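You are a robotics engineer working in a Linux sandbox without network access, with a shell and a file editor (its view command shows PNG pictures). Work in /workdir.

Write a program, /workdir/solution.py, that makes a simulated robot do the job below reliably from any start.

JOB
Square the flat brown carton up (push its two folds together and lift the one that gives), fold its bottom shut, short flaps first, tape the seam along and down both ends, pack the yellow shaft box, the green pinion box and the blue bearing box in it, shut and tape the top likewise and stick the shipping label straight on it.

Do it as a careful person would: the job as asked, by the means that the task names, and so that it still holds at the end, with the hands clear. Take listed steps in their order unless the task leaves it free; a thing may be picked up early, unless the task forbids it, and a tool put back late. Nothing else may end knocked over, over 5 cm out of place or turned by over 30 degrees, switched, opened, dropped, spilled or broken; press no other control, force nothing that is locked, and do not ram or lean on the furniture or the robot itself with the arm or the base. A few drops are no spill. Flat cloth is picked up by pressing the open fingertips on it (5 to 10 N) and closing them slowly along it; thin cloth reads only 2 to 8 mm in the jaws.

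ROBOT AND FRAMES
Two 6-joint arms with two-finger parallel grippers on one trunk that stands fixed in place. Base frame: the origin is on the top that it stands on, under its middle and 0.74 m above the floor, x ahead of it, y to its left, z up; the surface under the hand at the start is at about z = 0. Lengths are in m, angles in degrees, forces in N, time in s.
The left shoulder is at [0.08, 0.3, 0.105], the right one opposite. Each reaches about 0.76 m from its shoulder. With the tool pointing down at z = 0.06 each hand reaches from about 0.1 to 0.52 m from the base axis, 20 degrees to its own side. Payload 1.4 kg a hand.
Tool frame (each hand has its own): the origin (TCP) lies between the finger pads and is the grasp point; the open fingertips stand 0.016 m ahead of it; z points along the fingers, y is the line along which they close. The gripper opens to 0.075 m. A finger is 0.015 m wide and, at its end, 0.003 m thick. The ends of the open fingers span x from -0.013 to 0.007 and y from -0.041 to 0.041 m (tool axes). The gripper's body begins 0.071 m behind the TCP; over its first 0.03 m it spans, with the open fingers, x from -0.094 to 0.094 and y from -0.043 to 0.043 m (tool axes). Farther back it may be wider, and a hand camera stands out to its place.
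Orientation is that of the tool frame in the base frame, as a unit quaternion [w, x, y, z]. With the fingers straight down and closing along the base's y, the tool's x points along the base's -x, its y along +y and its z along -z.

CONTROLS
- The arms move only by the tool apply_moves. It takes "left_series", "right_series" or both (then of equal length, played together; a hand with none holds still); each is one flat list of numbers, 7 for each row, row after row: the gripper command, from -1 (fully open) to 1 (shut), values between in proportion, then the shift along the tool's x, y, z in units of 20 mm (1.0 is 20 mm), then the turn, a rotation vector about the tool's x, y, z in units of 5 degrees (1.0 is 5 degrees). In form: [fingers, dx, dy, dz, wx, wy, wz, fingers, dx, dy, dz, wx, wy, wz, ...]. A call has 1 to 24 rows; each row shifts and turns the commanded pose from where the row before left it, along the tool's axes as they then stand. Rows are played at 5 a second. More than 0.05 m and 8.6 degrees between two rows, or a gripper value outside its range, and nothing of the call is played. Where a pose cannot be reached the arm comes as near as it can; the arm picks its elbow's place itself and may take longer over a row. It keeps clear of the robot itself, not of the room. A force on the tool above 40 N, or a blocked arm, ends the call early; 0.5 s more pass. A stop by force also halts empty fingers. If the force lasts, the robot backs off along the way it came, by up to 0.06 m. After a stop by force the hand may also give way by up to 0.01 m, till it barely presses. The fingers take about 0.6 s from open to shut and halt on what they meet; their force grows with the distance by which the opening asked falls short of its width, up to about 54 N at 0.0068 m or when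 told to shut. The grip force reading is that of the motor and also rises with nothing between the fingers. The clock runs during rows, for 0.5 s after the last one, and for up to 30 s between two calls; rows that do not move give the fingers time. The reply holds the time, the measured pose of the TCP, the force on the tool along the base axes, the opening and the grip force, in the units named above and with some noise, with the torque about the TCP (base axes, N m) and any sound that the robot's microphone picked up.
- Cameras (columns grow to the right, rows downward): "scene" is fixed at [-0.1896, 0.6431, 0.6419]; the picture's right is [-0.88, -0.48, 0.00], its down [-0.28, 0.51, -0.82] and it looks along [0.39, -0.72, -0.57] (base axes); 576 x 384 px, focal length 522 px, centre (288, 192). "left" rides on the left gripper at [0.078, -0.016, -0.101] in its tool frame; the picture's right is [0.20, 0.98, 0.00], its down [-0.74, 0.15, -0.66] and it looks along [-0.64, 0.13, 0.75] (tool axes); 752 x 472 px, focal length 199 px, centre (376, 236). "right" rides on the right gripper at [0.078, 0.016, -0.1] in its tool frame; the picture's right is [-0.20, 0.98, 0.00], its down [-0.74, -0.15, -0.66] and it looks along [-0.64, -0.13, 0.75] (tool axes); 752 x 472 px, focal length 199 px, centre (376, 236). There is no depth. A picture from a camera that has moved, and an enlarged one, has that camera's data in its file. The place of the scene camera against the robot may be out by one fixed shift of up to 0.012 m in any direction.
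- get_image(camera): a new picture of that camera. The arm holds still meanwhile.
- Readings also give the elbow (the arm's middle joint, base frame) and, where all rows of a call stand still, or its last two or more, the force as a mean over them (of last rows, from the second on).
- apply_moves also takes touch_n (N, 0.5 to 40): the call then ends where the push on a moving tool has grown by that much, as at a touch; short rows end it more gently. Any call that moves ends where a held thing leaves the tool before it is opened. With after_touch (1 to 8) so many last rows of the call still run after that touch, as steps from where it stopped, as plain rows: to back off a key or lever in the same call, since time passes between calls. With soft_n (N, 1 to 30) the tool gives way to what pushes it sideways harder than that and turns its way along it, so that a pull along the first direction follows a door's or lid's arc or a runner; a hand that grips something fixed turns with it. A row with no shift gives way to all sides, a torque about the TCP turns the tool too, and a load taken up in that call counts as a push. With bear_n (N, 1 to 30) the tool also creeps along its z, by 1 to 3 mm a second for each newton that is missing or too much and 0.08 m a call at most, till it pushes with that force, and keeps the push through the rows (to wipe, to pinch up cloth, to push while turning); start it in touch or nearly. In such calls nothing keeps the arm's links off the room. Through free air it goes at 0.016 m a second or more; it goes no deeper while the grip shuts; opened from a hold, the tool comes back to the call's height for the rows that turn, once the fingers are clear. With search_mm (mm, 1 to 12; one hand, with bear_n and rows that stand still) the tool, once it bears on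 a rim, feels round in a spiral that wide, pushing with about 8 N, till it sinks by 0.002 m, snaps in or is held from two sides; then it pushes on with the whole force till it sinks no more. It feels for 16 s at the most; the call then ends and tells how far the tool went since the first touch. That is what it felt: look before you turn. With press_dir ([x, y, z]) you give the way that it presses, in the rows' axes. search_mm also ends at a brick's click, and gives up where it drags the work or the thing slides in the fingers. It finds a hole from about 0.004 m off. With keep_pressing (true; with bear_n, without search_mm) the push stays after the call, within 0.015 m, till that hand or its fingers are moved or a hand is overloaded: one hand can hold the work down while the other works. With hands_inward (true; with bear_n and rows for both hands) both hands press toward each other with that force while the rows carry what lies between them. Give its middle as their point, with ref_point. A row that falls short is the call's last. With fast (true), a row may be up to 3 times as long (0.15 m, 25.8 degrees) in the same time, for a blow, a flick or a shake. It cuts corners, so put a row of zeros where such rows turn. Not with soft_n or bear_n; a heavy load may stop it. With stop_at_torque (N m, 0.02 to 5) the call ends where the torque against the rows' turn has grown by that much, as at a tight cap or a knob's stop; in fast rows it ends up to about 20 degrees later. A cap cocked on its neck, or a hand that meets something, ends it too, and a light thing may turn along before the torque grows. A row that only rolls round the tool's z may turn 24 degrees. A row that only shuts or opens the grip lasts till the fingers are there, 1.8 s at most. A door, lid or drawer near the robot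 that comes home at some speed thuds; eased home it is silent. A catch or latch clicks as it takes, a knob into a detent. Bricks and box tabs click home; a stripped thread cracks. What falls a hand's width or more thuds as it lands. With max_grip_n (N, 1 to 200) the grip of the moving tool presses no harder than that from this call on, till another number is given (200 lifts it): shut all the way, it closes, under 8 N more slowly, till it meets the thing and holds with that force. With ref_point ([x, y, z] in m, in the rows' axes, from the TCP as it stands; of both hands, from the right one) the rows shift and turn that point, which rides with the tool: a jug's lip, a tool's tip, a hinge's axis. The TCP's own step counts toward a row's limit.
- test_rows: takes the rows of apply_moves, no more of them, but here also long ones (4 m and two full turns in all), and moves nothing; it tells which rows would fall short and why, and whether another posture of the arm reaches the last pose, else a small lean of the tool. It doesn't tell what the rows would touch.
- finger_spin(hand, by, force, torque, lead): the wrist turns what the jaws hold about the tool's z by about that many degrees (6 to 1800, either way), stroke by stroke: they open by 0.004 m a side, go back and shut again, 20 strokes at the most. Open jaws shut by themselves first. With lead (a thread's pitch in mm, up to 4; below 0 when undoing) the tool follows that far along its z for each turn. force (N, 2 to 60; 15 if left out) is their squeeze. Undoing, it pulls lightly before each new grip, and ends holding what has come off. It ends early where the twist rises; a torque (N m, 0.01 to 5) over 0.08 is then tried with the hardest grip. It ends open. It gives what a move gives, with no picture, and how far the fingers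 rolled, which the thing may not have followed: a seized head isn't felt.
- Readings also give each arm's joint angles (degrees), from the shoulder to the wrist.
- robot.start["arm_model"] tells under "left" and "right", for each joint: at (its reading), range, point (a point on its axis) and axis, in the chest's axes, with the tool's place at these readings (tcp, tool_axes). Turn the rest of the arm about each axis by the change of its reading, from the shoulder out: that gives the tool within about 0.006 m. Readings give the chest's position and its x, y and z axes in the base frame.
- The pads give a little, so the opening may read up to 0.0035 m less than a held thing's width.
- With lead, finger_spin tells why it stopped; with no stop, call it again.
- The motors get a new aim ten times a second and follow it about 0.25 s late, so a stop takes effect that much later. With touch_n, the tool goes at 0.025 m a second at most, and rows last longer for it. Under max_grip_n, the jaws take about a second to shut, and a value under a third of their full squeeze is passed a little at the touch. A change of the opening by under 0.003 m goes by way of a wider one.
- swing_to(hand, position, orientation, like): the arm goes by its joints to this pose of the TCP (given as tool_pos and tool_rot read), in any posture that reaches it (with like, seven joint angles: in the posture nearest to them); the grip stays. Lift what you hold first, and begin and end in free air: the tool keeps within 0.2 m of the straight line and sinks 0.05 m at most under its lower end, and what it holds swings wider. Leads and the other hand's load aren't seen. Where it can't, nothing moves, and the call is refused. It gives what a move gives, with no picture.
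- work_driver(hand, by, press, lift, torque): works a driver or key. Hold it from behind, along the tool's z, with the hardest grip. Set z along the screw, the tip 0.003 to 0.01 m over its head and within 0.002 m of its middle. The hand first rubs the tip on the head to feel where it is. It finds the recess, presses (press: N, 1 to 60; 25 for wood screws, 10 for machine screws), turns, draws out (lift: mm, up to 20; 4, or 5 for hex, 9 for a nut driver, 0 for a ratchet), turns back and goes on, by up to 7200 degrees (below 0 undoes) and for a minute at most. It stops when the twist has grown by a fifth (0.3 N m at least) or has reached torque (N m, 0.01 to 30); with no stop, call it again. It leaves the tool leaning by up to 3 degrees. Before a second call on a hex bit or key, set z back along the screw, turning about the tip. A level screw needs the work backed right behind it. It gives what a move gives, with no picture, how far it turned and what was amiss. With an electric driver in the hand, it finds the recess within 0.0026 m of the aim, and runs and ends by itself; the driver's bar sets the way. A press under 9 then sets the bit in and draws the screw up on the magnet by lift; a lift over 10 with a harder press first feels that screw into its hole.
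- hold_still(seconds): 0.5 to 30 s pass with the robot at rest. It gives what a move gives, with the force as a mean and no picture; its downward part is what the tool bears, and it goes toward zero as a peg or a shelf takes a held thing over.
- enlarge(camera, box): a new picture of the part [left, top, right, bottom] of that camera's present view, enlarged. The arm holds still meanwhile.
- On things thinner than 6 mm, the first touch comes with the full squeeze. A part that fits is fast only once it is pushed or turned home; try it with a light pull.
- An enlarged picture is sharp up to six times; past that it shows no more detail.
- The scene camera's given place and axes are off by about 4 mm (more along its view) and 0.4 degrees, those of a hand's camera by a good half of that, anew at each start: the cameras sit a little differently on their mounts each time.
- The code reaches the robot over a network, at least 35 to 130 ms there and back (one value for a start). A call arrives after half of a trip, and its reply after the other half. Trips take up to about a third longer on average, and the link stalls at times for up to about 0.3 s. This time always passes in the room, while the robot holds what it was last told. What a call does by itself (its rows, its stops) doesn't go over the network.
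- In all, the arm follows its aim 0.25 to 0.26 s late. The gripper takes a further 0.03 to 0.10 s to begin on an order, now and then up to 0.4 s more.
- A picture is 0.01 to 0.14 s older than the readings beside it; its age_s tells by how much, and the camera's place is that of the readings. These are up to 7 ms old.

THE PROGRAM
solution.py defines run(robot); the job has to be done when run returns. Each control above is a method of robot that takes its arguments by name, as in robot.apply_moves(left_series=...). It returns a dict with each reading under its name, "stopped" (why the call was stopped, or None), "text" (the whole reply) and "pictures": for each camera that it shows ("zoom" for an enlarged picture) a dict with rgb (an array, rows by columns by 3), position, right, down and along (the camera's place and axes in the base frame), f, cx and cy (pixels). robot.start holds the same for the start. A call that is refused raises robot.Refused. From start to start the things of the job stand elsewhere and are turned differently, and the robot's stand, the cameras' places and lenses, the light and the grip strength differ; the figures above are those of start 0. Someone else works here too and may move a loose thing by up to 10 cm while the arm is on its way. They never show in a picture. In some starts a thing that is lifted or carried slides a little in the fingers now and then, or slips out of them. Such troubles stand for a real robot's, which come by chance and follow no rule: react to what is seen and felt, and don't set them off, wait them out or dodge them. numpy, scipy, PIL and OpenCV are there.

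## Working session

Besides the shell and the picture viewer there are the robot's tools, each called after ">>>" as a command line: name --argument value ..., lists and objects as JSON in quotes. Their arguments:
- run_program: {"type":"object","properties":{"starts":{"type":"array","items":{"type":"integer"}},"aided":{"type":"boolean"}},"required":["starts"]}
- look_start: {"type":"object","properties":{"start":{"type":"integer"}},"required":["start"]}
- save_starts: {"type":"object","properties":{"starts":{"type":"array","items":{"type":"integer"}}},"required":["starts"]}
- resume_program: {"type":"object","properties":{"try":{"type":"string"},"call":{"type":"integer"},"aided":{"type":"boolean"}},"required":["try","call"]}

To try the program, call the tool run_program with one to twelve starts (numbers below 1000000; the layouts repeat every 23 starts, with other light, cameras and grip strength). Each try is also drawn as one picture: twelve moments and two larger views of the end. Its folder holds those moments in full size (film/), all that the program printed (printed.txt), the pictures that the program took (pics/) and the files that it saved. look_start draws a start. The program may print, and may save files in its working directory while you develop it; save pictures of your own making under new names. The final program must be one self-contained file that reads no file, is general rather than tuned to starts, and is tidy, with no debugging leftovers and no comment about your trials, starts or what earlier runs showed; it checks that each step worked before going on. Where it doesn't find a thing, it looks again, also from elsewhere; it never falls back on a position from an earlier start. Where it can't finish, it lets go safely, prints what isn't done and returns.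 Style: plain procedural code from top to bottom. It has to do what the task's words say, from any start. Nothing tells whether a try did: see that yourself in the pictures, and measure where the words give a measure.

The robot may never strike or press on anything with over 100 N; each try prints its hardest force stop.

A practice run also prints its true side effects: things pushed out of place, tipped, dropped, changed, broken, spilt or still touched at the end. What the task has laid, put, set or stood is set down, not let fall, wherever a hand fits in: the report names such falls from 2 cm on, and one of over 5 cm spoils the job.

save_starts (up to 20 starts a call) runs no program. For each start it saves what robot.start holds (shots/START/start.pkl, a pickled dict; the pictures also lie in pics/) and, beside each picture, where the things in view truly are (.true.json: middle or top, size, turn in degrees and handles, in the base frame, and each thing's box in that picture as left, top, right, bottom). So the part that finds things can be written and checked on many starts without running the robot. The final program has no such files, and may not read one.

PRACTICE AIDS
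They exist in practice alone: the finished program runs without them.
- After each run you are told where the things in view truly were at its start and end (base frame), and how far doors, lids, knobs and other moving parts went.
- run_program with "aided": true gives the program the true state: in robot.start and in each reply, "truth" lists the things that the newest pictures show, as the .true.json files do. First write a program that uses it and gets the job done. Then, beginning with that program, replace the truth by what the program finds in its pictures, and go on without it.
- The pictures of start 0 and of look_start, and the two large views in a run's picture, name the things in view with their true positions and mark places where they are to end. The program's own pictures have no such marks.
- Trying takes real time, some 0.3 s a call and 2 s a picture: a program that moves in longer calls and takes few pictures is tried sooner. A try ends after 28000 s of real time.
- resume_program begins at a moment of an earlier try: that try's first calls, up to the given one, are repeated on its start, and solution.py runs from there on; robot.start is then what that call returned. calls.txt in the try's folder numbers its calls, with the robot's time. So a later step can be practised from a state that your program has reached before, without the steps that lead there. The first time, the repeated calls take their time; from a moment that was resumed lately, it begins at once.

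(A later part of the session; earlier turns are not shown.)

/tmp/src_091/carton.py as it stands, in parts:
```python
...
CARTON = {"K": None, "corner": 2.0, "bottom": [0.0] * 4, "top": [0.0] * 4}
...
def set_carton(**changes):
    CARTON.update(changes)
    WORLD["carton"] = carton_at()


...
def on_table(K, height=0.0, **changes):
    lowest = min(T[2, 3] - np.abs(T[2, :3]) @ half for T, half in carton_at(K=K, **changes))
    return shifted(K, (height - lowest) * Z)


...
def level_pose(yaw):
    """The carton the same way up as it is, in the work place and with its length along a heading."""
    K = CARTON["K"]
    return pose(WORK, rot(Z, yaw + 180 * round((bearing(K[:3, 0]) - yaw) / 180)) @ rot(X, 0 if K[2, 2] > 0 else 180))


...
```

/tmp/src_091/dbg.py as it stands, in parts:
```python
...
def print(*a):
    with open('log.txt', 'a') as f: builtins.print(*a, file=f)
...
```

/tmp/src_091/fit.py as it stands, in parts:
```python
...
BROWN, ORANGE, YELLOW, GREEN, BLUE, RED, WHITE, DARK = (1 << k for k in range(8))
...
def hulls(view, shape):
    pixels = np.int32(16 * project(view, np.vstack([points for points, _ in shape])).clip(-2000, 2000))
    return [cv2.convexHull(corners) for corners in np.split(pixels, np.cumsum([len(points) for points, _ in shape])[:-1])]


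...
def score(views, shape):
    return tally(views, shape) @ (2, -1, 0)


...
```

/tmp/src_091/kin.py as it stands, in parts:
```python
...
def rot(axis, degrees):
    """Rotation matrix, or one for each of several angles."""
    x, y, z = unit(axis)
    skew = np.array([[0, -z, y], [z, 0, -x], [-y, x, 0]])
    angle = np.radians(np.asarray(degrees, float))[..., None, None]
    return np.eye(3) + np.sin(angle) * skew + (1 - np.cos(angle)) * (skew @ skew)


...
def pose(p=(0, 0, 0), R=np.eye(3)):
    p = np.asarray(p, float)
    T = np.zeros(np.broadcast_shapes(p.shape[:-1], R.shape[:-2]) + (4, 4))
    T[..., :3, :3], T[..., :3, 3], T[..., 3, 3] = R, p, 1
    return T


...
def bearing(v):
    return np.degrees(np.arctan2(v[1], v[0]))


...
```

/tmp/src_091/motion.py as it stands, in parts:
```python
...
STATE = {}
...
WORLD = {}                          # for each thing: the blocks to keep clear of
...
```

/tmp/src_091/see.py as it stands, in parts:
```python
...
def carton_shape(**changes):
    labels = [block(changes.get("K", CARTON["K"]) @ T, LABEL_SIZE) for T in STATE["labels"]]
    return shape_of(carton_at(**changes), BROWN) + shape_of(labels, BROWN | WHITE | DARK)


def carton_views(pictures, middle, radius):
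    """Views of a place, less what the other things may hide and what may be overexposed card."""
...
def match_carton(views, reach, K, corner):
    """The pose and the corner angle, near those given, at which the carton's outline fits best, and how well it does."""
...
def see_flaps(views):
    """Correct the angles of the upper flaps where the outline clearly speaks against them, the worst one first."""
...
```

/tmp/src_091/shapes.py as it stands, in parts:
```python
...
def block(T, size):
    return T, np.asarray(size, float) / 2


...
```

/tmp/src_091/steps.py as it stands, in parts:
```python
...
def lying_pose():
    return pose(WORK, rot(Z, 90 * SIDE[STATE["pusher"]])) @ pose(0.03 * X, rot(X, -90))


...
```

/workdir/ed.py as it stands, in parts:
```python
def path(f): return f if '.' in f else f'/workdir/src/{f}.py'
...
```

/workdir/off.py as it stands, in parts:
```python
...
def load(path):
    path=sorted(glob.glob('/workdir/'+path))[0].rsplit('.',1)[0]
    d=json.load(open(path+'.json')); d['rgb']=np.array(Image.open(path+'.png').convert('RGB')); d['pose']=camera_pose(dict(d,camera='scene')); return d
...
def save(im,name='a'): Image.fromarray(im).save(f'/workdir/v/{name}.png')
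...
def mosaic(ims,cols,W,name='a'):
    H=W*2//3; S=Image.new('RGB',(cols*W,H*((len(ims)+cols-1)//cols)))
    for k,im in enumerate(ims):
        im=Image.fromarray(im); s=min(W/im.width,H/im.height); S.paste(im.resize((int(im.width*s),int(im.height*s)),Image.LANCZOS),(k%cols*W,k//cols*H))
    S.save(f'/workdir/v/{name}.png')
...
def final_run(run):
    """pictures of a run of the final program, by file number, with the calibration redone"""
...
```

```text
truly, at the end (base frame, m): flat brown carton middle [0.283, -0.076, 0.052], turned -155.0 degrees; shipping label middle [0.253, -0.036, 0.105], turned -64.0 degrees; flat brown carton left top flap middle [0.317, 0.037, 0.099], turned to 89.9 degrees (shut 90.0, open 0.0); flat brown carton back top flap middle [0.228, 0.043, 0.103], turned to 90.0 degrees (shut 90.0, open 0.0); flat brown carton front top flap middle [0.264, -0.037, 0.103], turned to 90.1 degrees (shut 90.0, open 0.0); flat brown carton back wall middle [0.21, 0.082, 0.052], turned to 89.7 degrees (shut 90.0, open 0.0); flat brown carton left wall middle [0.356, 0.055, 0.052], turned to 90.3 degrees (shut 90.0, open 0.0); flat brown carton right top flap middle [0.175, -0.031, 0.098], turned to 91.7 degrees (shut 90.0, open 0.0)
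truly, parts that move: flat brown carton back bottom flap turns from 90 (shut) to 0 (open) degrees: 0 at the start, 0 to 90.3 on the way, 90 at the end; flat brown carton front bottom flap turns from 90 (shut) to 0 (open) degrees: 0 at the start, 0 to 90.3 on the way, 90 at the end; flat brown carton back wall turns from 90 (shut) to 0 (open) degrees: 178 at the start, 45 to 178 on the way, 89.7 at the end; flat brown carton left bottom flap turns from 90 (shut) to 0 (open) degrees: 0 at the start, 0 to 149.3 on the way, 89.8 at the end; flat brown carton left wall turns from 90 (shut) to 0 (open) degrees: 2 at the start, 2 to 135 on the way, 90.3 at the end; flat brown carton back top flap turns from 90 (shut) to 0 (open) degrees: 0 at the start, -1.7 to 90.3 on the way, 90 at the end; flat brown carton front top flap turns from 90 (shut) to 0 (open) degrees: 0 at the start, -1.5 to 90.3 on the way, 90.1 at the end; flat brown carton left top flap turns from 90 (shut) to 0 (open) degrees: 0 at the start, 0 to 123.7 on the way, 89.9 at the end
Done.

start 275: the program ran to its end; ended at 852 s after 526 calls; force stops 0; side effects: none; picture: runs/091_start275/film.png
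truly, at the start (base frame, m): flat brown carton middle [0.185, 0.155, 0.002], turned 90.0 degrees; yellow shaft box middle [0.18, -0.186, 0.017], turned -87.0 degrees; flat brown carton inside top [0.23, 0.155, 0.089], turned 90.0 degrees; green pinion box middle [0.203, -0.026, 0.015], turned -139.0 degrees; blue bearing box middle [0.321, -0.021, 0.01], turned -93.0 degrees; shipping label middle [0.042, 0.55, 0.075], turned 90.0 degrees; flat brown carton back bottom flap middle [0.279, 0.325, 0.012], turned to 0.0 degrees (shut 90.0, open 0.0); flat brown carton front bottom flap middle [0.279, 0.155, 0.002], turned to 0.0 degrees (shut 90.0, open 0.0); flat brown carton back wall middle [0.185, 0.325, 0.012], turned to 178.0 degrees (shut 90.0, open 0.0); flat brown carton left bottom flap middle [0.275, 0.12, 0.009], turned to 0.0 degrees (shut 90.0, open 0.0); flat brown carton left wall middle [0.185, 0.12, 0.009], turned to 2.0 degrees (shut 90.0, open 0.0); flat brown carton back top flap middle [0.091, 0.325, 0.012], turned to 0.0 degrees (shut 90.0, open 0.0); flat brown carton front top flap middle [0.091, 0.155, 0.002], turned to 0.0 degrees (shut 90.0, open 0.0); flat brown carton left top flap middle [0.095, 0.12, 0.009], turned to 0.0 degrees (shut 90.0, open 0.0); red tape gun middle [0.23, 0.636, 0.029], turned -82.0 degrees
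truly, at the end (base frame, m): flat brown carton middle [0.282, -0.07, 0.052], turned -155.0 degrees; shipping label middle [0.252, -0.027, 0.105], turned -64.0 degrees; flat brown carton back top flap middle [0.223, 0.047, 0.103], turned to 89.9 degrees (shut 90.0, open 0.0); flat brown carton left top flap middle [0.315, 0.041, 0.099], turned to 89.7 degrees (shut 90.0, open 0.0); flat brown carton front top flap middle [0.264, -0.031, 0.103], turned to 89.9 degrees (shut 90.0, open 0.0); flat brown carton back wall middle [0.205, 0.086, 0.052], turned to 91.4 degrees (shut 90.0, open 0.0); flat brown carton right top flap middle [0.172, -0.024, 0.099], turned to 89.7 degrees (shut 90.0, open 0.0); flat brown carton left wall middle [0.354, 0.06, 0.052], turned to 88.6 degrees (shut 90.0, open 0.0)
truly, parts that move: flat brown carton back bottom flap turns from 90 (shut) to 0 (open) degrees: 0 at the start, 0 to 90.3 on the way, 90 at the end; flat brown carton front bottom flap turns from 90 (shut) to 0 (open) degrees: 0 at the start, 0 to 90.3 on the way, 90 at the end; flat brown carton back wall turns from 90 (shut) to 0 (open) degrees: 178 at the start, 45 to 178 on the way, 91.4 at the end; flat brown carton left bottom flap turns from 90 (shut) to 0 (open) degrees: 0 at the start, 0 to 148.1 on the way, 89.7 at the end; flat brown carton left wall turns from 90 (shut) to 0 (open) degrees: 2 at the start, 2 to 135 on the way, 88.6 at the end; flat brown carton back top flap turns from 90 (shut) to 0 (open) degrees: 0 at the start, -1.1 to 90.3 on the way, 89.9 at the end; flat brown carton front top flap turns from 90 (shut) to 0 (open) degrees: 0 at the start, 0 to 90.3 on the way, 89.9 at the end; flat brown carton left top flap turns from 90 (shut) to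 0 (open) degrees: 0 at the start, 0 to 122.4 on the way, 89.7 at the end
Done.

start 276: the program ran to its end; ended at 798 s after 557 calls; force stops 0; side effects: none; picture: runs/091_start276/film.png
truly, at the start (base frame, m): flat brown carton middle [0.122, -0.063, 0.002], turned -94.0 degrees; yellow shaft box middle [0.245, 0.159, 0.017], turned -124.0 degrees; flat brown carton inside top [0.078, -0.059, 0.089], turned -94.0 degrees; green pinion box middle [0.118, 0.117, 0.015], turned 154.0 degrees; blue bearing box middle [0.033, 0.128, 0.01], turned 166.0 degrees; shipping label middle [0.223, -0.472, 0.075], turned -99.0 degrees; label feeder middle [0.256, -0.477, 0.038], turned -99.0 degrees; red tape gun middle [0.067, -0.528, 0.029], turned 86.0 degrees; flat brown carton right top flap middle [0.196, -0.274, 0.005], turned to -0.0 degrees (shut 90.0, open 0.0); flat brown carton back top flap middle [0.203, -0.239, 0.012], turned to 0.0 degrees (shut 90.0, open 0.0); flat brown carton back wall middle [0.109, -0.232, 0.012], turned to 178.0 degrees (shut 90.0, open 0.0); flat brown carton back bottom flap middle [0.016, -0.225, 0.012], turned to 0.0 degrees (shut 90.0, open 0.0); leaflet middle [0.387, -0.154, 0.133], turned -94.0 degrees; flat brown carton left top flap middle [0.215, -0.035, 0.009], turned to 0.0 degrees (shut 90.0, open 0.0); flat brown carton front top flap middle [0.216, -0.07, 0.002], turned to 0.0 degrees (shut 90.0, open 0.0); flat brown carton left wall middle [0.125, -0.028, 0.009], turned to 2.0 degrees (shut 90.0, open 0.0)
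truly, at the end (base frame, m): flat brown carton middle [0.161, 0.077, 0.137], turned -164.0 degrees; yellow shaft box middle [0.256, 0.38, 0.017], turned -180.0 degrees; flat brown carton inside top [0.184, -0.006, 0.181], turned -164.0 degrees; green pinion box middle [0.287, 0.311, 0.015], turned 90.0 degrees; blue bearing box middle [0.358, 0.309, 0.01], turned 91.0 degrees; shipping label middle [0.223, -0.472, 0.075], turned -99.0 degrees; red tape gun middle [0.484, 0.053, 0.027], turned 138.0 degrees; flat brown carton left wall middle [0.301, 0.026, 0.137], turned to 89.6 degrees (shut 90.0, open 0.0); flat brown carton left bottom flap middle [0.26, 0.015, 0.183], turned to 89.9 degrees (shut 90.0, open 0.0); flat brown carton left top flap middle [0.3, 0.026, 0.047], turned to 1.5 degrees (shut 90.0, open 0.0); flat brown carton back bottom flap middle [0.198, -0.058, 0.214], turned to 51.1 degrees (shut 90.0, open 0.0); flat brown carton front bottom flap middle [0.17, 0.045, 0.214], turned to 51.1 degrees (shut 90.0, open 0.0); flat brown carton back wall middle [0.207, -0.09, 0.137], turned to 90.4 degrees (shut 90.0, open 0.0); flat brown carton front top flap middle [0.161, 0.077, 0.043], turned to 0.3 degrees (shut 90.0, open 0.0); leaflet middle [0.457, -0.232, 0.133], turned -79.0 degrees; flat brown carton right bottom flap middle [0.108, -0.028, 0.185], turned to 87.6 degrees (shut 90.0, open 0.0)
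truly, parts that move: flat brown carton right top flap turns from 90 (shut) to 0 (open) degrees: -0 at the start, -0 to -0 on the way, 0 at the end; flat brown carton back top flap turns from 90 (shut) to 0 (open) degrees: 0 at the start, -1 to 2 on the way, 0.4 at the end; flat brown carton back wall turns from 90 (shut) to 0 (open) degrees: 178 at the start, 45 to 178 on the way, 90.4 at the end; flat brown carton back bottom flap turns from 90 (shut) to 0 (open) degrees: 0 at the start, -1.5 to 90.3 on the way, 51.1 at the end; flat brown carton left top flap turns from 90 (shut) to 0 (open) degrees: 0 at the start, 0 to 1.5 on the way, 1.5 at the end; flat brown carton front top flap turns from 90 (shut) to 0 (open) degrees: 0 at the start, -1.2 to 2.2 on the way, 0.3 at the end; flat brown carton left wall turns from 90 (shut) to 0 (open) degrees: 2 at the start, 2 to 135 on the way, 89.6 at the end; flat brown carton front bottom flap turns from 90 (shut) to 0 (open) degrees: 0 at the start, -1.4 to 90.3 on the way, 51.1 at the end
Could not tape the bottom: the tape gun is nowhere to be seen.
Could not let go: the tape gun is nowhere to be seen.
Could not tape the bottom: the tape gun is nowhere to be seen.
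Could not let go: the tape gun is nowhere to be seen.
Could not tape the bottom: the tape gun is nowhere to be seen.
Could not let go: the tape gun is nowhere to be seen.
Could not tape the bottom: the tape gun is nowhere to be seen.
Could not let go: the tape gun is nowhere to be seen.
Not done: tape the bottom, stand it upright, pack the boxes, fold the top shut, tape the top, stick the label on, put things back

start 277: the program ran to its end; ended at 850 s after 526 calls; force stops 0; side effects: none; picture: runs/091_start277/film.png
truly, at the start (base frame, m): yellow shaft box middle [0.191, -0.235, 0.017], turned -6.0 degrees; flat brown carton inside top [0.23, 0.155, 0.089], turned 90.0 degrees; green pinion box middle [0.192, -0.072, 0.015], turned 5.0 degrees; blue bearing box middle [0.334, -0.095, 0.01], turned -155.0 degrees; shipping label middle [0.042, 0.55, 0.075], turned 90.0 degrees; flat brown carton back bottom flap middle [0.279, 0.325, 0.012], turned to 0.0 degrees (shut 90.0, open 0.0); flat brown carton front bottom flap middle [0.279, 0.155, 0.002], turned to 0.0 degrees (shut 90.0, open 0.0); flat brown carton back wall middle [0.185, 0.325, 0.012], turned to 178.0 degrees (shut 90.0, open 0.0); flat brown carton left bottom flap middle [0.275, 0.12, 0.009], turned to 0.0 degrees (shut 90.0, open 0.0); flat brown carton left wall middle [0.185, 0.12, 0.009], turned to 2.0 degrees (shut 90.0, open 0.0); flat brown carton back top flap middle [0.091, 0.325, 0.012], turned to 0.0 degrees (shut 90.0, open 0.0); flat brown carton front top flap middle [0.091, 0.155, 0.002], turned to 0.0 degrees (shut 90.0, open 0.0); red tape gun middle [0.23, 0.636, 0.029], turned -82.0 degrees; flat brown carton left top flap middle [0.095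, 0.12, 0.009], turned to 0.0 degrees (shut 90.0, open 0.0)
truly, at the end (base frame, m): flat brown carton middle [0.285, -0.075, 0.052], turned -156.0 degrees; shipping label middle [0.26, -0.037, 0.105], turned -66.0 degrees; flat brown carton back top flap middle [0.231, 0.044, 0.103], turned to 90.0 degrees (shut 90.0, open 0.0); flat brown carton front top flap middle [0.267, -0.035, 0.103], turned to 90.3 degrees (shut 90.0, open 0.0); flat brown carton left top flap middle [0.321, 0.036, 0.099], turned to 90.0 degrees (shut 90.0, open 0.0); flat brown carton right top flap middle [0.177, -0.027, 0.098], turned to 91.1 degrees (shut 90.0, open 0.0); flat brown carton back wall middle [0.214, 0.084, 0.052], turned to 90.3 degrees (shut 90.0, open 0.0); flat brown carton left wall middle [0.361, 0.054, 0.052], turned to 89.7 degrees (shut 90.0, open 0.0)
truly, parts that move: flat brown carton back bottom flap turns from 90 (shut) to 0 (open) degrees: 0 at the start, -1.4 to 90.3 on the way, 90 at the end; flat brown carton front bottom flap turns from 90 (shut) to 0 (open) degrees: 0 at the start, -1.5 to 90.3 on the way, 90 at the end; flat brown carton back wall turns from 90 (shut) to 0 (open) degrees: 178 at the start, 45 to 178 on the way, 90.3 at the end; flat brown carton left bottom flap turns from 90 (shut) to 0 (open) degrees: 0 at the start, 0 to 152.1 on the way, 89.7 at the end; flat brown carton left wall turns from 90 (shut) to 0 (open) degrees: 2 at the start, 2 to 135 on the way, 89.7 at the end; flat brown carton back top flap turns from 90 (shut) to 0 (open) degrees: 0 at the start, -1.4 to 90.3 on the way, 90 at the end; flat brown carton front top flap turns from 90 (shut) to 0 (open) degrees: 0 at the start, -2.3 to 90.3 on the way, 90.3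 at the end; flat brown carton left top flap turns from 90 (shut) to 0 (open) degrees: 0 at the start, 0 to 123.8 on the way, 90 at the end
Done.

start 278: the program ran to its end; ended at 1103 s after 653 calls; force stops 0; side effects: none; picture: runs/091_start278/film.png
truly, at the start (base frame, m): flat brown carton middle [0.156, -0.065, 0.002], turned -111.0 degrees; yellow shaft box middle [0.253, 0.248, 0.017], turned -156.0 degrees; flat brown carton inside top [0.114, -0.049, 0.089], turned -111.0 degrees; green pinion box middle [0.158, 0.142, 0.015], turned 144.0 degrees; blue bearing box middle [0.04, 0.132, 0.01], turned -79.0 degrees; shipping label middle [0.323, -0.422, 0.075], turned -115.0 degrees; label feeder middle [0.353, -0.436, 0.038], turned -115.0 degrees; red tape gun middle [0.159, -0.549, 0.029], turned 83.0 degrees; flat brown carton back top flap middle [0.183, -0.257, 0.012], turned to 0.0 degrees (shut 90.0, open 0.0); leaflet middle [0.419, -0.103, 0.133], turned -104.0 degrees; flat brown carton back wall middle [0.095, -0.223, 0.012], turned to 178.0 degrees (shut 90.0, open 0.0); flat brown carton front top flap middle [0.243, -0.098, 0.002], turned to 0.0 degrees (shut 90.0, open 0.0); flat brown carton left top flap middle [0.252, -0.064, 0.009], turned to 0.0 degrees (shut 90.0, open 0.0); flat brown carton left wall middle [0.168, -0.032, 0.009], turned to 2.0 degrees (shut 90.0, open 0.0); flat brown carton right bottom flap middle [-0.001, -0.224, 0.005], turned to -0.0 degrees (shut 90.0, open 0.0); flat brown carton back bottom flap middle [0.008, -0.19, 0.012], turned to 0.0 degrees (shut 90.0, open 0.0)
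truly, at the end (base frame, m): flat brown carton middle [0.137, 0.216, 0.053], turned 74.0 degrees; shipping label middle [0.18, 0.19, 0.105], turned -14.0 degrees; flat brown carton right top flap middle [0.242, 0.269, 0.099], turned to 89.9 degrees (shut 90.0, open 0.0); flat brown carton back top flap middle [0.263, 0.181, 0.103], turned to 90.0 degrees (shut 90.0, open 0.0); flat brown carton front top flap middle [0.179, 0.205, 0.103], turned to 90.1 degrees (shut 90.0, open 0.0); flat brown carton right wall middle [0.253, 0.31, 0.052], turned to 89.9 degrees (shut 90.0, open 0.0); flat brown carton left top flap middle [0.2, 0.117, 0.099], turned to 89.9 degrees (shut 90.0, open 0.0); flat brown carton back wall middle [0.304, 0.17, 0.052], turned to 90.1 degrees (shut 90.0, open 0.0); leaflet middle [0.418, -0.103, 0.133], turned -103.0 degrees; label feeder middle [0.353, -0.436, 0.038], turned -115.0 degrees; flat brown carton left wall middle [0.188, 0.076, 0.052], turned to 89.9 degrees (shut 90.0, open 0.0)
truly, parts that move: flat brown carton back top flap turns from 90 (shut) to 0 (open) degrees: 0 at the start, -1.1 to 90.3 on the way, 90 at the end; flat brown carton back wall turns from 90 (shut) to 0 (open) degrees: 178 at the start, 45 to 178 on the way, 90.1 at the end; flat brown carton front top flap turns from 90 (shut) to 0 (open) degrees: 0 at the start, -1.3 to 90.3 on the way, 90.1 at the end; flat brown carton left top flap turns from 90 (shut) to 0 (open) degrees: 0 at the start, 0 to 148.8 on the way, 89.9 at the end; flat brown carton left wall turns from 90 (shut) to 0 (open) degrees: 2 at the start, 2 to 135 on the way, 89.9 at the end; flat brown carton right bottom flap turns from 90 (shut) to 0 (open) degrees: -0 at the start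, -0 to 146.2 on the way, 89.7 at the end; flat brown carton back bottom flap turns from 90 (shut) to 0 (open) degrees: 0 at the start, -1.5 to 90.3 on the way, 90 at the end; flat brown carton left bottom flap turns from 90 (shut) to 0 (open) degrees: 0 at the start, 0 to 152.4 on the way, 89.7 at the end
Done.

start 279: the program ran to its end; ended at 914 s after 560 calls; force stops 0; side effects: none; picture: runs/091_start279/film.png
truly, at the start (base frame, m): flat brown carton middle [0.235, 0.205, 0.002], turned 90.0 degrees; yellow shaft box middle [0.204, -0.114, 0.017], turned -123.0 degrees; flat brown carton inside top [0.28, 0.205, 0.089], turned 90.0 degrees; green pinion box middle [0.093, -0.133, 0.015], turned -151.0 degrees; blue bearing box middle [0.205, 0.026, 0.01], turned -106.0 degrees; shipping label middle [0.092, 0.6, 0.075], turned 90.0 degrees; flat brown carton back bottom flap middle [0.329, 0.375, 0.012], turned to 0.0 degrees (shut 90.0, open 0.0); flat brown carton front bottom flap middle [0.329, 0.205, 0.002], turned to 0.0 degrees (shut 90.0, open 0.0); flat brown carton left bottom flap middle [0.325, 0.17, 0.009], turned to 0.0 degrees (shut 90.0, open 0.0); flat brown carton back wall middle [0.235, 0.375, 0.012], turned to 178.0 degrees (shut 90.0, open 0.0); flat brown carton left wall middle [0.235, 0.17, 0.009], turned to 2.0 degrees (shut 90.0, open 0.0); flat brown carton back top flap middle [0.141, 0.375, 0.012], turned to 0.0 degrees (shut 90.0, open 0.0); flat brown carton front top flap middle [0.141, 0.205, 0.002], turned to 0.0 degrees (shut 90.0, open 0.0); flat brown carton left top flap middle [0.145, 0.17, 0.009], turned to 0.0 degrees (shut 90.0, open 0.0); red tape gun middle [0.28, 0.686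, 0.029], turned -82.0 degrees
truly, at the end (base frame, m): flat brown carton middle [0.282, -0.079, 0.052], turned -155.0 degrees; shipping label middle [0.256, -0.041, 0.105], turned -63.0 degrees; flat brown carton front top flap middle [0.263, -0.04, 0.103], turned to 90.2 degrees (shut 90.0, open 0.0); flat brown carton left top flap middle [0.314, 0.03, 0.099], turned to 90.0 degrees (shut 90.0, open 0.0); flat brown carton back top flap middle [0.221, 0.037, 0.103], turned to 90.0 degrees (shut 90.0, open 0.0); flat brown carton right top flap middle [0.17, -0.033, 0.099], turned to 90.0 degrees (shut 90.0, open 0.0); flat brown carton left wall middle [0.353, 0.05, 0.052], turned to 87.9 degrees (shut 90.0, open 0.0); flat brown carton back wall middle [0.203, 0.076, 0.052], turned to 92.1 degrees (shut 90.0, open 0.0)
truly, parts that move: flat brown carton back bottom flap turns from 90 (shut) to 0 (open) degrees: 0 at the start, 0 to 90.3 on the way, 90 at the end; flat brown carton front bottom flap turns from 90 (shut) to 0 (open) degrees: 0 at the start, 0 to 90.3 on the way, 90 at the end; flat brown carton left bottom flap turns from 90 (shut) to 0 (open) degrees: 0 at the start, 0 to 148.3 on the way, 89.7 at the end; flat brown carton back wall turns from 90 (shut) to 0 (open) degrees: 178 at the start, 45 to 178 on the way, 92.1 at the end; flat brown carton left wall turns from 90 (shut) to 0 (open) degrees: 2 at the start, 2 to 135 on the way, 87.9 at the end; flat brown carton back top flap turns from 90 (shut) to 0 (open) degrees: 0 at the start, -1.1 to 90.3 on the way, 90 at the end; flat brown carton front top flap turns from 90 (shut) to 0 (open) degrees: 0 at the start, -1.4 to 90.3 on the way, 90.2 at the end; flat brown carton left top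 flap turns from 90 (shut) to 0 (open) degrees: 0 at the start, 0 to 122.6 on the way, 90 at the end
Done.

start 280: the program ran to its end; ended at 872 s after 528 calls; force stops 0; side effects: spares carton on the floor; picture: runs/091_start280/film.png
truly, at the start (base frame, m): flat brown carton middle [0.184, 0.192, 0.002], turned 97.0 degrees; yellow shaft box middle [0.103, -0.1, 0.017], turned -80.0 degrees; flat brown carton inside top [0.229, 0.198, 0.089], turned 97.0 degrees; green pinion box middle [0.255, -0.172, 0.015], turned 33.0 degrees; blue bearing box middle [0.215, -0.051, 0.01], turned 134.0 degrees; shipping label middle [0.001, 0.66, 0.075], turned 103.0 degrees; flat brown carton front bottom flap middle [0.277, 0.204, 0.002], turned to 0.0 degrees (shut 90.0, open 0.0); flat brown carton back bottom flap middle [0.255, 0.372, 0.012], turned to 0.0 degrees (shut 90.0, open 0.0); flat brown carton left bottom flap middle [0.278, 0.169, 0.009], turned to 0.0 degrees (shut 90.0, open 0.0); flat brown carton back wall middle [0.162, 0.36, 0.012], turned to 178.0 degrees (shut 90.0, open 0.0); flat brown carton left wall middle [0.189, 0.157, 0.009], turned to 2.0 degrees (shut 90.0, open 0.0); flat brown carton front top flap middle [0.091, 0.18, 0.002], turned to 0.0 degrees (shut 90.0, open 0.0); flat brown carton back top flap middle [0.069, 0.348, 0.012], turned to 0.0 degrees (shut 90.0, open 0.0); flat brown carton left top flap middle [0.1, 0.145, 0.009], turned to 0.0 degrees (shut 90.0, open 0.0)
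truly, at the end (base frame, m): shipping label middle [0.001, 0.66, 0.075], turned 103.0 degrees
truly, parts that move: flat brown carton front bottom flap turns from 90 (shut) to 0 (open) degrees: 0 at the start, 0 to 138.6 on the way, 138.4 at the end; flat brown carton back bottom flap turns from 90 (shut) to 0 (open) degrees: 0 at the start, -0.2 to 129.4 on the way, 129.2 at the end; flat brown carton left bottom flap turns from 90 (shut) to 0 (open) degrees: 0 at the start, -30 to 18.7 on the way, 0.2 at the end; flat brown carton back wall turns from 90 (shut) to 0 (open) degrees: 178 at the start, 45 to 178 on the way, 92.9 at the end; flat brown carton left wall turns from 90 (shut) to 0 (open) degrees: 2 at the start, 2 to 135 on the way, 87.1 at the end; flat brown carton front top flap turns from 90 (shut) to 0 (open) degrees: 0 at the start, -7.4 to 5.3 on the way, 0.9 at the end; flat brown carton back top flap turns from 90 (shut) to 0 (open) degrees: 0 at the start, -0.8 to 15.3 on the way, 3.3 at the end; flat brown carton left top flap turns from 90 (shut) to 0 (open) degrees: 0 at the start, -5.4 to 3.2 on the way, -1.1 at the end
Could not tape the bottom: the roller has run off the seam.
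Could not tape the bottom: the roller has run off the seam.
Could not tape the bottom: the roller has run off the seam.
Could not tape the bottom: the roller has run off the seam.
Not done: tape the bottom, stand it upright, pack the boxes, fold the top shut, tape the top, stick the label on, put things back

start 281: the program ran to its end; ended at 850 s after 519 calls; force stops 0; side effects: none; picture: runs/091_start281/film.png
truly, at the start (base frame, m): flat brown carton middle [0.316, 0.24, 0.002], turned 101.0 degrees; yellow shaft box middle [0.191, 0.015, 0.017], turned -5.0 degrees; flat brown carton inside top [0.359, 0.249, 0.089], turned 101.0 degrees; green pinion box middle [0.181, -0.083, 0.015], turned -57.0 degrees; blue bearing box middle [0.326, -0.017, 0.01], turned 109.0 degrees; shipping label middle [0.085, 0.606, 0.075], turned 89.0 degrees; flat brown carton front bottom flap middle [0.408, 0.258, 0.002], turned to 0.0 degrees (shut 90.0, open 0.0); flat brown carton left bottom flap middle [0.411, 0.223, 0.009], turned to 0.0 degrees (shut 90.0, open 0.0); flat brown carton left wall middle [0.322, 0.206, 0.009], turned to 2.0 degrees (shut 90.0, open 0.0); flat brown carton back bottom flap middle [0.374, 0.425, 0.012], turned to 0.0 degrees (shut 90.0, open 0.0); flat brown carton back wall middle [0.282, 0.407, 0.012], turned to 178.0 degrees (shut 90.0, open 0.0); flat brown carton front top flap middle [0.224, 0.222, 0.002], turned to 0.0 degrees (shut 90.0, open 0.0); flat brown carton left top flap middle [0.234, 0.188, 0.009], turned to 0.0 degrees (shut 90.0, open 0.0); flat brown carton back top flap middle [0.19, 0.388, 0.012], turned to 0.0 degrees (shut 90.0, open 0.0); red tape gun middle [0.264, 0.67, 0.029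], turned -90.0 degrees
truly, at the end (base frame, m): flat brown carton middle [0.283, -0.072, 0.052], turned -154.0 degrees; shipping label middle [0.257, -0.031, 0.105], turned -63.0 degrees; flat brown carton left top flap middle [0.315, 0.04, 0.099], turned to 89.9 degrees (shut 90.0, open 0.0); flat brown carton back top flap middle [0.224, 0.044, 0.103], turned to 90.0 degrees (shut 90.0, open 0.0); flat brown carton front top flap middle [0.264, -0.033, 0.103], turned to 90.2 degrees (shut 90.0, open 0.0); flat brown carton left wall middle [0.353, 0.06, 0.052], turned to 89.4 degrees (shut 90.0, open 0.0); flat brown carton back wall middle [0.205, 0.083, 0.052], turned to 90.6 degrees (shut 90.0, open 0.0); flat brown carton right top flap middle [0.174, -0.029, 0.098], turned to 91.3 degrees (shut 90.0, open 0.0)
truly, parts that move: flat brown carton front bottom flap turns from 90 (shut) to 0 (open) degrees: 0 at the start, 0 to 90.3 on the way, 90 at the end; flat brown carton left bottom flap turns from 90 (shut) to 0 (open) degrees: 0 at the start, 0 to 153.1 on the way, 89.8 at the end; flat brown carton left wall turns from 90 (shut) to 0 (open) degrees: 2 at the start, 2 to 135 on the way, 89.4 at the end; flat brown carton back bottom flap turns from 90 (shut) to 0 (open) degrees: 0 at the start, 0 to 90.3 on the way, 90 at the end; flat brown carton back wall turns from 90 (shut) to 0 (open) degrees: 178 at the start, 45 to 178 on the way, 90.6 at the end; flat brown carton front top flap turns from 90 (shut) to 0 (open) degrees: 0 at the start, -0.9 to 90.3 on the way, 90.2 at the end; flat brown carton left top flap turns from 90 (shut) to 0 (open) degrees: 0 at the start, -0.4 to 125.9 on the way, 89.9 at the end; flat brown carton back top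 flap turns from 90 (shut) to 0 (open) degrees: 0 at the start, -1.1 to 90.3 on the way, 90 at the end
Done.

start 282: the program ran to its end; ended at 851 s after 512 calls; force stops 0; side effects: none; picture: runs/091_start282/film.png
truly, at the start (base frame, m): flat brown carton middle [0.219, 0.107, 0.002], turned 89.0 degrees; yellow shaft box middle [0.152, -0.094, 0.017], turned 153.0 degrees; flat brown carton inside top [0.264, 0.106, 0.089], turned 89.0 degrees; green pinion box middle [0.323, -0.15, 0.015], turned -67.0 degrees; blue bearing box middle [0.321, -0.063, 0.01], turned 118.0 degrees; shipping label middle [0.042, 0.5, 0.075], turned 90.0 degrees; flat brown carton back bottom flap middle [0.315, 0.275, 0.012], turned to 0.0 degrees (shut 90.0, open 0.0); flat brown carton back wall middle [0.222, 0.276, 0.012], turned to 178.0 degrees (shut 90.0, open 0.0); flat brown carton front bottom flap middle [0.313, 0.105, 0.002], turned to 0.0 degrees (shut 90.0, open 0.0); flat brown carton left bottom flap middle [0.309, 0.07, 0.009], turned to 0.0 degrees (shut 90.0, open 0.0); flat brown carton back top flap middle [0.128, 0.278, 0.012], turned to 0.0 degrees (shut 90.0, open 0.0); flat brown carton left wall middle [0.219, 0.071, 0.009], turned to 2.0 degrees (shut 90.0, open 0.0); red tape gun middle [0.23, 0.586, 0.029], turned -82.0 degrees; flat brown carton front top flap middle [0.126, 0.108, 0.002], turned to 0.0 degrees (shut 90.0, open 0.0); flat brown carton left top flap middle [0.129, 0.073, 0.009], turned to 0.0 degrees (shut 90.0, open 0.0); label feeder middle [0.009, 0.5, 0.038], turned 90.0 degrees
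truly, at the end (base frame, m): flat brown carton middle [0.28, -0.081, 0.052], turned -155.0 degrees; shipping label middle [0.258, -0.048, 0.105], turned -64.0 degrees; flat brown carton front top flap middle [0.262, -0.041, 0.103], turned to 90.2 degrees (shut 90.0, open 0.0); flat brown carton left top flap middle [0.314, 0.03, 0.099], turned to 89.9 degrees (shut 90.0, open 0.0); flat brown carton back top flap middle [0.222, 0.036, 0.103], turned to 90.0 degrees (shut 90.0, open 0.0); flat brown carton right top flap middle [0.17, -0.035, 0.099], turned to 89.9 degrees (shut 90.0, open 0.0); flat brown carton back wall middle [0.204, 0.075, 0.052], turned to 91.3 degrees (shut 90.0, open 0.0); flat brown carton left wall middle [0.353, 0.049, 0.052], turned to 88.7 degrees (shut 90.0, open 0.0)
truly, parts that move: flat brown carton back bottom flap turns from 90 (shut) to 0 (open) degrees: 0 at the start, 0 to 90.3 on the way, 90 at the end; flat brown carton back wall turns from 90 (shut) to 0 (open) degrees: 178 at the start, 45 to 178 on the way, 91.3 at the end; flat brown carton front bottom flap turns from 90 (shut) to 0 (open) degrees: 0 at the start, 0 to 90.3 on the way, 90 at the end; flat brown carton left bottom flap turns from 90 (shut) to 0 (open) degrees: 0 at the start, 0 to 147.6 on the way, 89.7 at the end; flat brown carton back top flap turns from 90 (shut) to 0 (open) degrees: 0 at the start, -1.1 to 90.3 on the way, 90 at the end; flat brown carton left wall turns from 90 (shut) to 0 (open) degrees: 2 at the start, 2 to 135 on the way, 88.7 at the end; flat brown carton front top flap turns from 90 (shut) to 0 (open) degrees: 0 at the start, 0 to 90.3 on the way, 90.2 at the end; flat brown carton left top flap turns from 90 (shut) to 0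 (open) degrees: 0 at the start, 0 to 127 on the way, 89.9 at the end
Done.
```

```bash
cd /workdir; python - <<'E'
from PIL import Image
for s in (276,280):
    Image.open(f'runs/091_start{s}/film.png').crop((0,0,1280,600)).save(f'v/f{s}.png')
E
sed -n 118,140p off.py
```

```text
def final_run(run):
    """pictures of a run of the final program, by file number, with the calibration redone"""
    import shutil
    s=int(run.split('start')[1]); d=f'/workdir/runs/{run}/pics/'; fake(); r=Rb()
    r.start=pickle.load(open(f'/workdir/shots/{s}/start.pkl','rb')); connect(r)
    reply={k:v for k,v in r.start.items() if k!='pictures'}; P={}
    for f in sorted(glob.glob(d+'*.png'),key=lambda f:int(os.path.basename(f).split('_')[0])):
        n,c=os.path.basename(f)[:-4].split('_'); n=int(n)
        if n==0: continue
        p=dict(json.load(open(f[:-3]+'json')),camera=c.replace('zoom','scene'),file=f)
        if c in SIDE:
            T=given_pose(p)@inv(EYE[c]); x,y,z,w=Rotation.from_matrix(T[:3,:3]).as_quat(); reply=dict(reply,**{c+'_tool_pos':T[:3,3],c+'_tool_rot':[w,x,y,z]})
            if n-1 in P: P[n-1]['reply']=reply
        p['reply']=reply; P[n]=p
    def get(n):
        p=dict(P[n],rgb=np.array(Image.open(P[n]['file']).convert('RGB'))); again([p]); return p
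    first=[get(n) for n in list(P)[:22]]; solve_errors(first); again(first); learn_tints(first+[get(list(P)[22])])
    return get
```

View /workdir/v/f280.png

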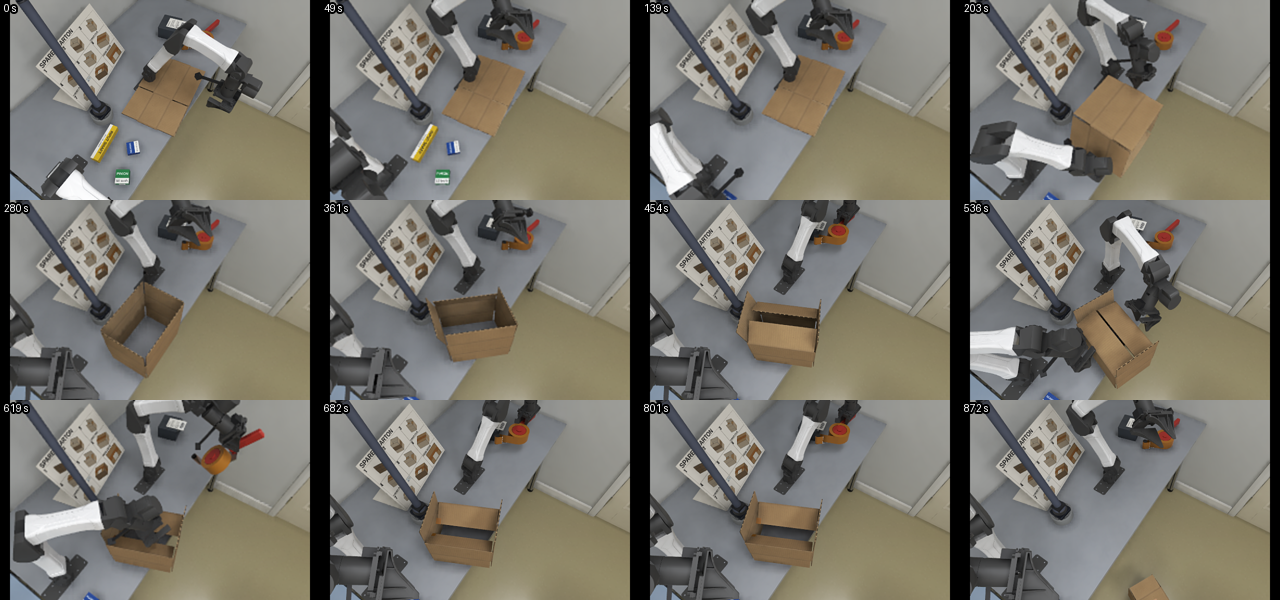

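View /workdir/v/f276.png

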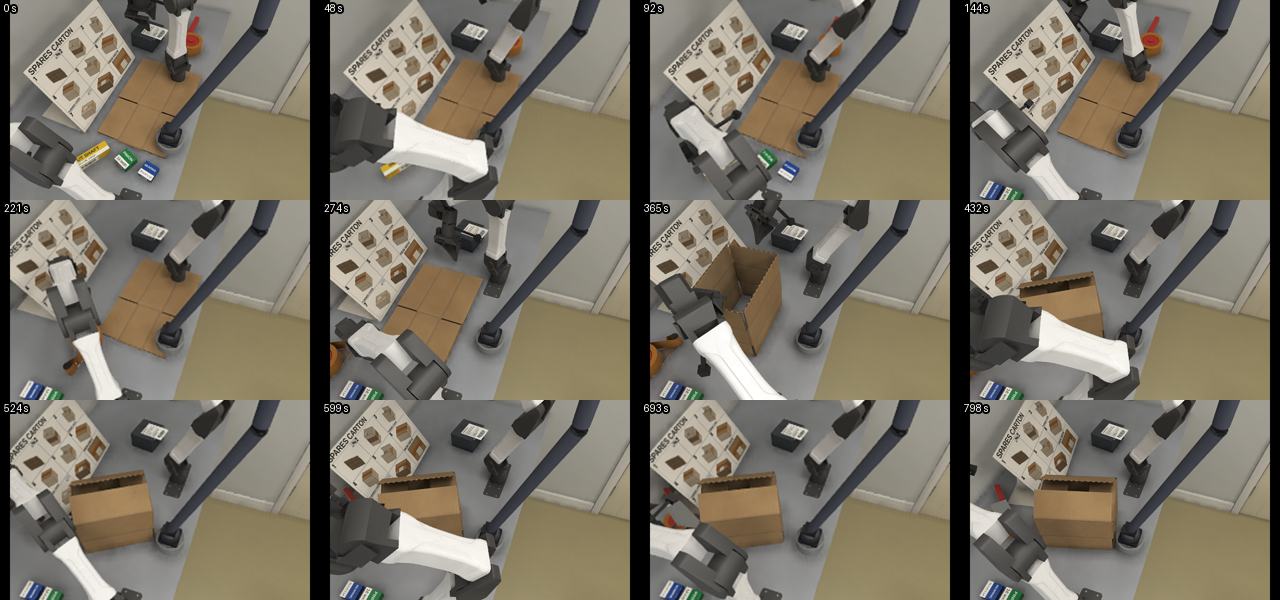

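>>> save_starts --starts '[276,280]'

```text
shots/276: start.pkl, pics/000_scene.true.json, pics/000_right.true.json, pics/000_left.true.json
shots/280: start.pkl, pics/000_scene.true.json, pics/000_right.true.json, pics/000_left.true.json
```

```bash
cd /workdir && awk '$2>255 && $2<400' runs/091_start280/calls.txt | sed 's/ s apply_moves/m/; s/ s get_image/I/; s/ s hold_still/h/; s/ s enlarge/Z/; s/ /:/' | tr '\n' ' '; echo; python - <<'E'
import glob,json,os
from PIL import Image, ImageDraw
d='runs/091_start280/pics/'
fs=sorted(glob.glob(d+'*_scene.png'),key=lambda f:int(os.path.basename(f).split('_')[0]))
print(json.load(open(fs[3][:-3]+'json')).keys())
print([os.path.basename(f)[:3] for f in fs])
sel=fs[8:26]
S=Image.new('RGB',(6*210,3*190))
for k,f in enumerate(sel):
    im=Image.open(f).convert('RGB').crop((130,130,400,374)).resize((210,190),Image.LANCZOS); ImageDraw.Draw(im).text((2,2),os.path.basename(f)[:3],fill='red'); S.paste(im,(k%6*210,k//6*190))
S.save('v/a.png')
E
```

```text
174:257.9m 175:262.8m 176:262.9I 177:264.4m 178:267.8m 179:271.3m 180:272.7m 181:276.5m 182:280.1m 183:281.3h 184:281.4I 185:281.5I 186:283.3I 187:288.9m 188:290.8m 189:290.9I 190:292.8m 191:295.5m 192:298.3m 193:299.9m 194:300.7 s swing_to 195:304.0m 196:309.7m 197:310.9h 198:311.0I 199:311.1I 200:312.7I 201:316.9m 202:320.8m 203:320.9I 204:322.5m 205:324.1m 206:325.5m 207:327.3m 208:329.9m 209:333.9m 210:335.0h 211:335.2I 212:335.3I 213:336.9I 214:340.8m 215:342.8m 216:342.9I 217:346.6m 218:351.2h 219:353.3m 220:355.6m 221:357.4m 222:358.6h 223:358.7I 224:358.8I 225:360.5m 226:361.4m 227:362.5h 228:362.6I 229:362.8I 230:364.4I 231:370.6m 232:374.1m 233:374.3I 234:376.4m 235:378.0m 236:379.4m 237:381.5m 238:383.7m 239:387.4m 240:388.5h 241:388.6I 242:388.8I 243:390.4I 244:395.1m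 245:397.2m 246:397.3I 
dict_keys(['position', 'right', 'down', 'along', 'f', 'cx', 'cy', 'age_s'])
['000', '080', '081', '132', '148', '151', '185', '188', '199', '202', '213', '216', '228', '231', '241', '244', '259', '262', '272', '275', '284', '287', '297', '306', '314', '356', '359', '369', '378', '386', '428', '431', '441', '450', '458', '500', '503', '513', '522', '530']
```

View /workdir/v/a.png

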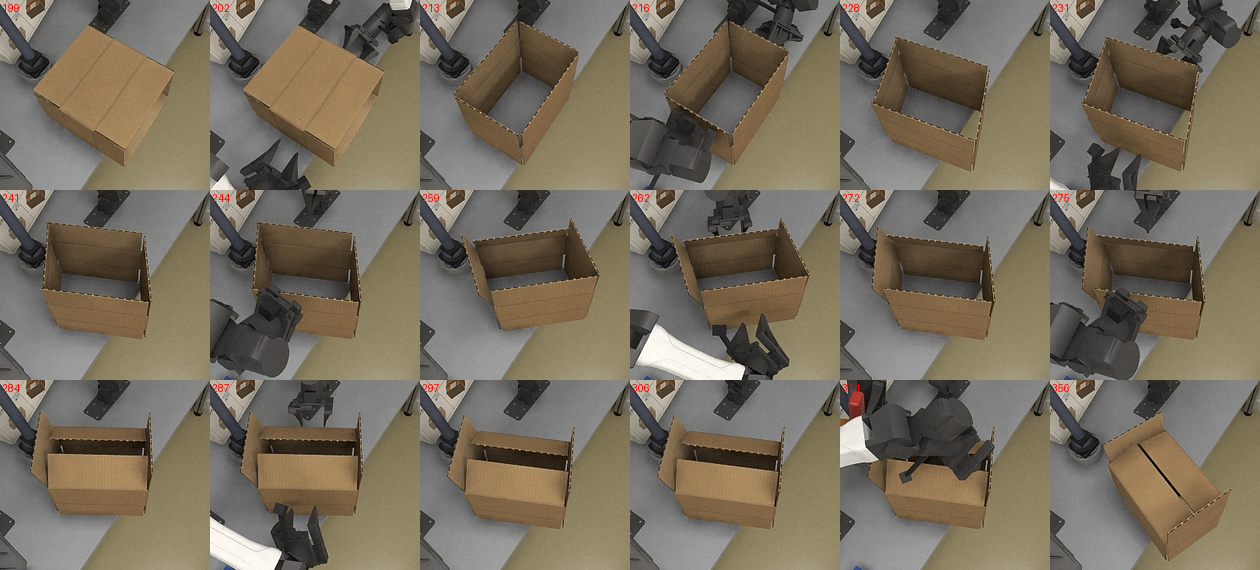

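```bash
cd /workdir && cat > /tmp/b.py <<'E'
exec(open('/workdir/off.py').read())
get=final_run('091_start280')
STATE.update(pusher='left',labels=[]); WORLD.clear()
set_carton(K=on_table(lying_pose() @ pose(-0.03 * X, rot(X, -90)),corner=88),corner=88)
ims=[]
for n,goal in ((213,None),(228,25),(241,25),(259,None),(272,25),(284,None)):
    if goal: set_carton(K=on_table(level_pose(goal)))
    P=[get(n-2),get(n-1)]
    for reach in (0.02,0.15):
        views=carton_views(P,CARTON['K'][:3,3],0.27+reach/2)
        alike,found=match_carton(views,reach,CARTON['K'],CARTON['corner'])
        print(n,reach,round(alike,2),found['K'][:3,3].round(3),round(bearing(found['K'][:3,0])),round(found['corner']))
        if alike>0.87: break
    set_carton(**found); see_flaps(views); print('   ',CARTON['bottom'])
    if n<=228:
        for v in views:
            im=v['rgb'].copy(); ims.append(im.copy()); im[v['colours']&BROWN>0]=(255,128,0); im[v['seen']==0]//=3
            for h in hulls(v,carton_shape()): cv2.polylines(im,[h],True,(0,0,255),shift=4)
            ims.append(im)
mosaic(ims,4,300)
E
python /tmp/b.py 2>&1 | tail -30 | cut -c1-150
```

```text
   calibration 5306 0.79 [-0.1  0.   0.   1.9 -1.7 -0.8] [ 0.1  0.1  0.   3.1 -0.9  0.1]
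Traceback (most recent call last):
  File "/tmp/b.py", line 10, in <module>
    views=carton_views(P,CARTON['K'][:3,3],0.27+reach/2)
  File "<string>", line 194, in carton_views
  File "<string>", line 62, in painted
  File "<string>", line 56, in hulls
ValueError: need at least one array to concatenate
```

View /workdir/v/a.png

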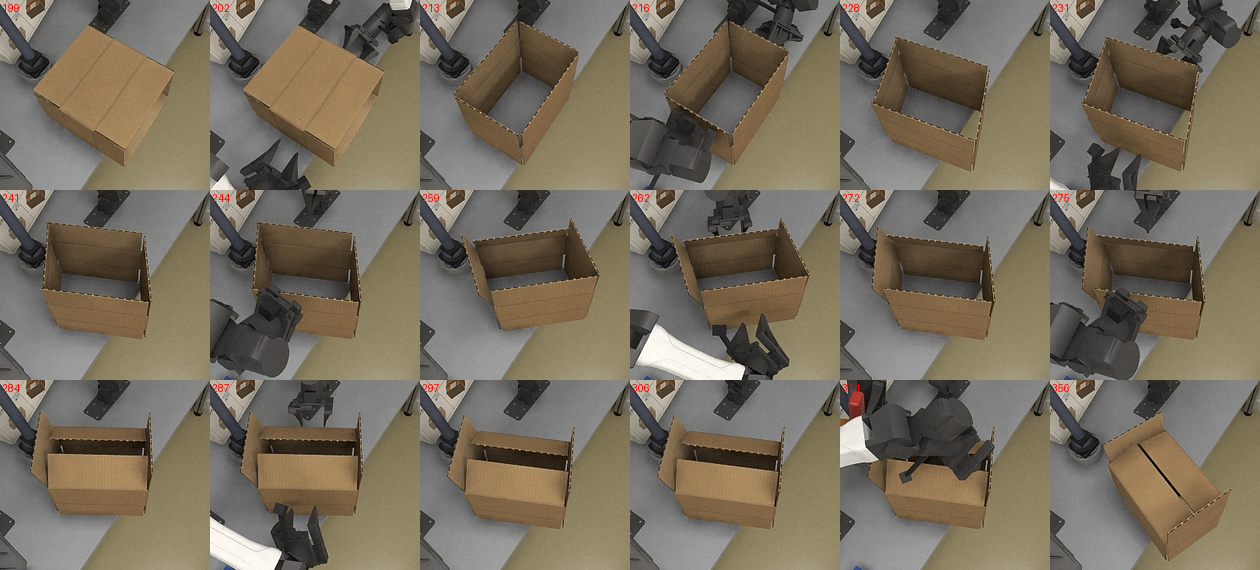

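```bash
cd /workdir && sed -i 's/WORLD.clear()/WORLD.clear(); WORLD["x"]=[block(pose((0,0.66,0.04)),(0.1,0.1,0.08))]/' /tmp/b.py && python /tmp/b.py 2>&1 | tail -30 | cut -c1-150
```

```text
   calibration 5306 0.79 [-0.1  0.   0.   1.9 -1.7 -0.8] [ 0.1  0.1  0.   3.1 -0.9  0.1]
213 0.02 0.94 [ 0.256 -0.002  0.137] 91 92
    [0.0, 0.0, 0.0, 0.0]
228 0.02 0.95 [ 0.264 -0.035  0.137] 12 99
    [0.0, 0.0, 0.0, 0.0]
241 0.02 0.96 [ 0.248 -0.004  0.137] 23 98
    [0.0, 0.0, 0.0, 0.0]
259 0.02 0.96 [0.269 0.032 0.137] 42 100
    [0.0, 0.0, 0.0, 0.0]
272 0.02 0.95 [ 0.253 -0.002  0.137] 23 99
    [0.0, 0.0, 0.0, 0.0]
284 0.02 0.87 [0.238 0.02  0.137] 30 89
      flaps [0.0, 0.0, 0.0, 0.0] [0.0, 50, 0.0, 0.0] 5.7
    [0.0, 50, 0.0, 0.0]
```

```bash
cd /workdir && cat > /tmp/c.py <<'E'
exec(open('/workdir/off.py').read())
get=final_run('091_start280')
STATE.update(pusher='left',labels=[]); WORLD.clear(); WORLD["x"]=[block(pose((0,0.66,0.04)),(0.1,0.1,0.08))]
P=[get(211),get(212)]
for c in (86.5,88,90,93):
    set_carton(K=on_table(lying_pose() @ pose(-0.03 * X, rot(X, -90)),corner=c),corner=c)
    views=carton_views(P,CARTON['K'][:3,3],0.28)
    alike,found=match_carton(views,0.02,CARTON['K'],c); set_carton(**found)
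    m0=score(views,carton_shape())
    print(c,round(alike,2),found['K'][:3,3].round(3),round(found['corner']),[[float(round(100*score(views,carton_shape(bottom=[a*(i==k) for i in range(4)]))/m0-100,1)) for a in (25,50,90)] for k in range(4)])
E
python /tmp/c.py 2>&1 | tail -4 | cut -c1-190
```

```text
86.5 0.94 [ 0.256 -0.002  0.137] 92 [[-0.1, -2.7, -5.3], [-4.1, -4.2, -4.2], [-0.0, -2.2, -4.7], [0.9, 0.9, 1.0]]
88 0.94 [ 0.256 -0.002  0.137] 92 [[-0.0, -2.7, -5.3], [-4.2, -4.2, -4.2], [-0.0, -2.1, -4.7], [0.9, 0.9, 0.9]]
90 0.94 [ 0.256 -0.002  0.137] 93 [[-0.1, -2.7, -5.2], [-4.1, -4.2, -4.2], [-0.0, -2.2, -4.7], [1.0, 1.0, 1.0]]
93 0.94 [ 0.256 -0.002  0.137] 92 [[-0.1, -2.7, -5.3], [-4.1, -4.1, -4.1], [-0.1, -2.2, -4.8], [0.9, 0.9, 0.9]]
```

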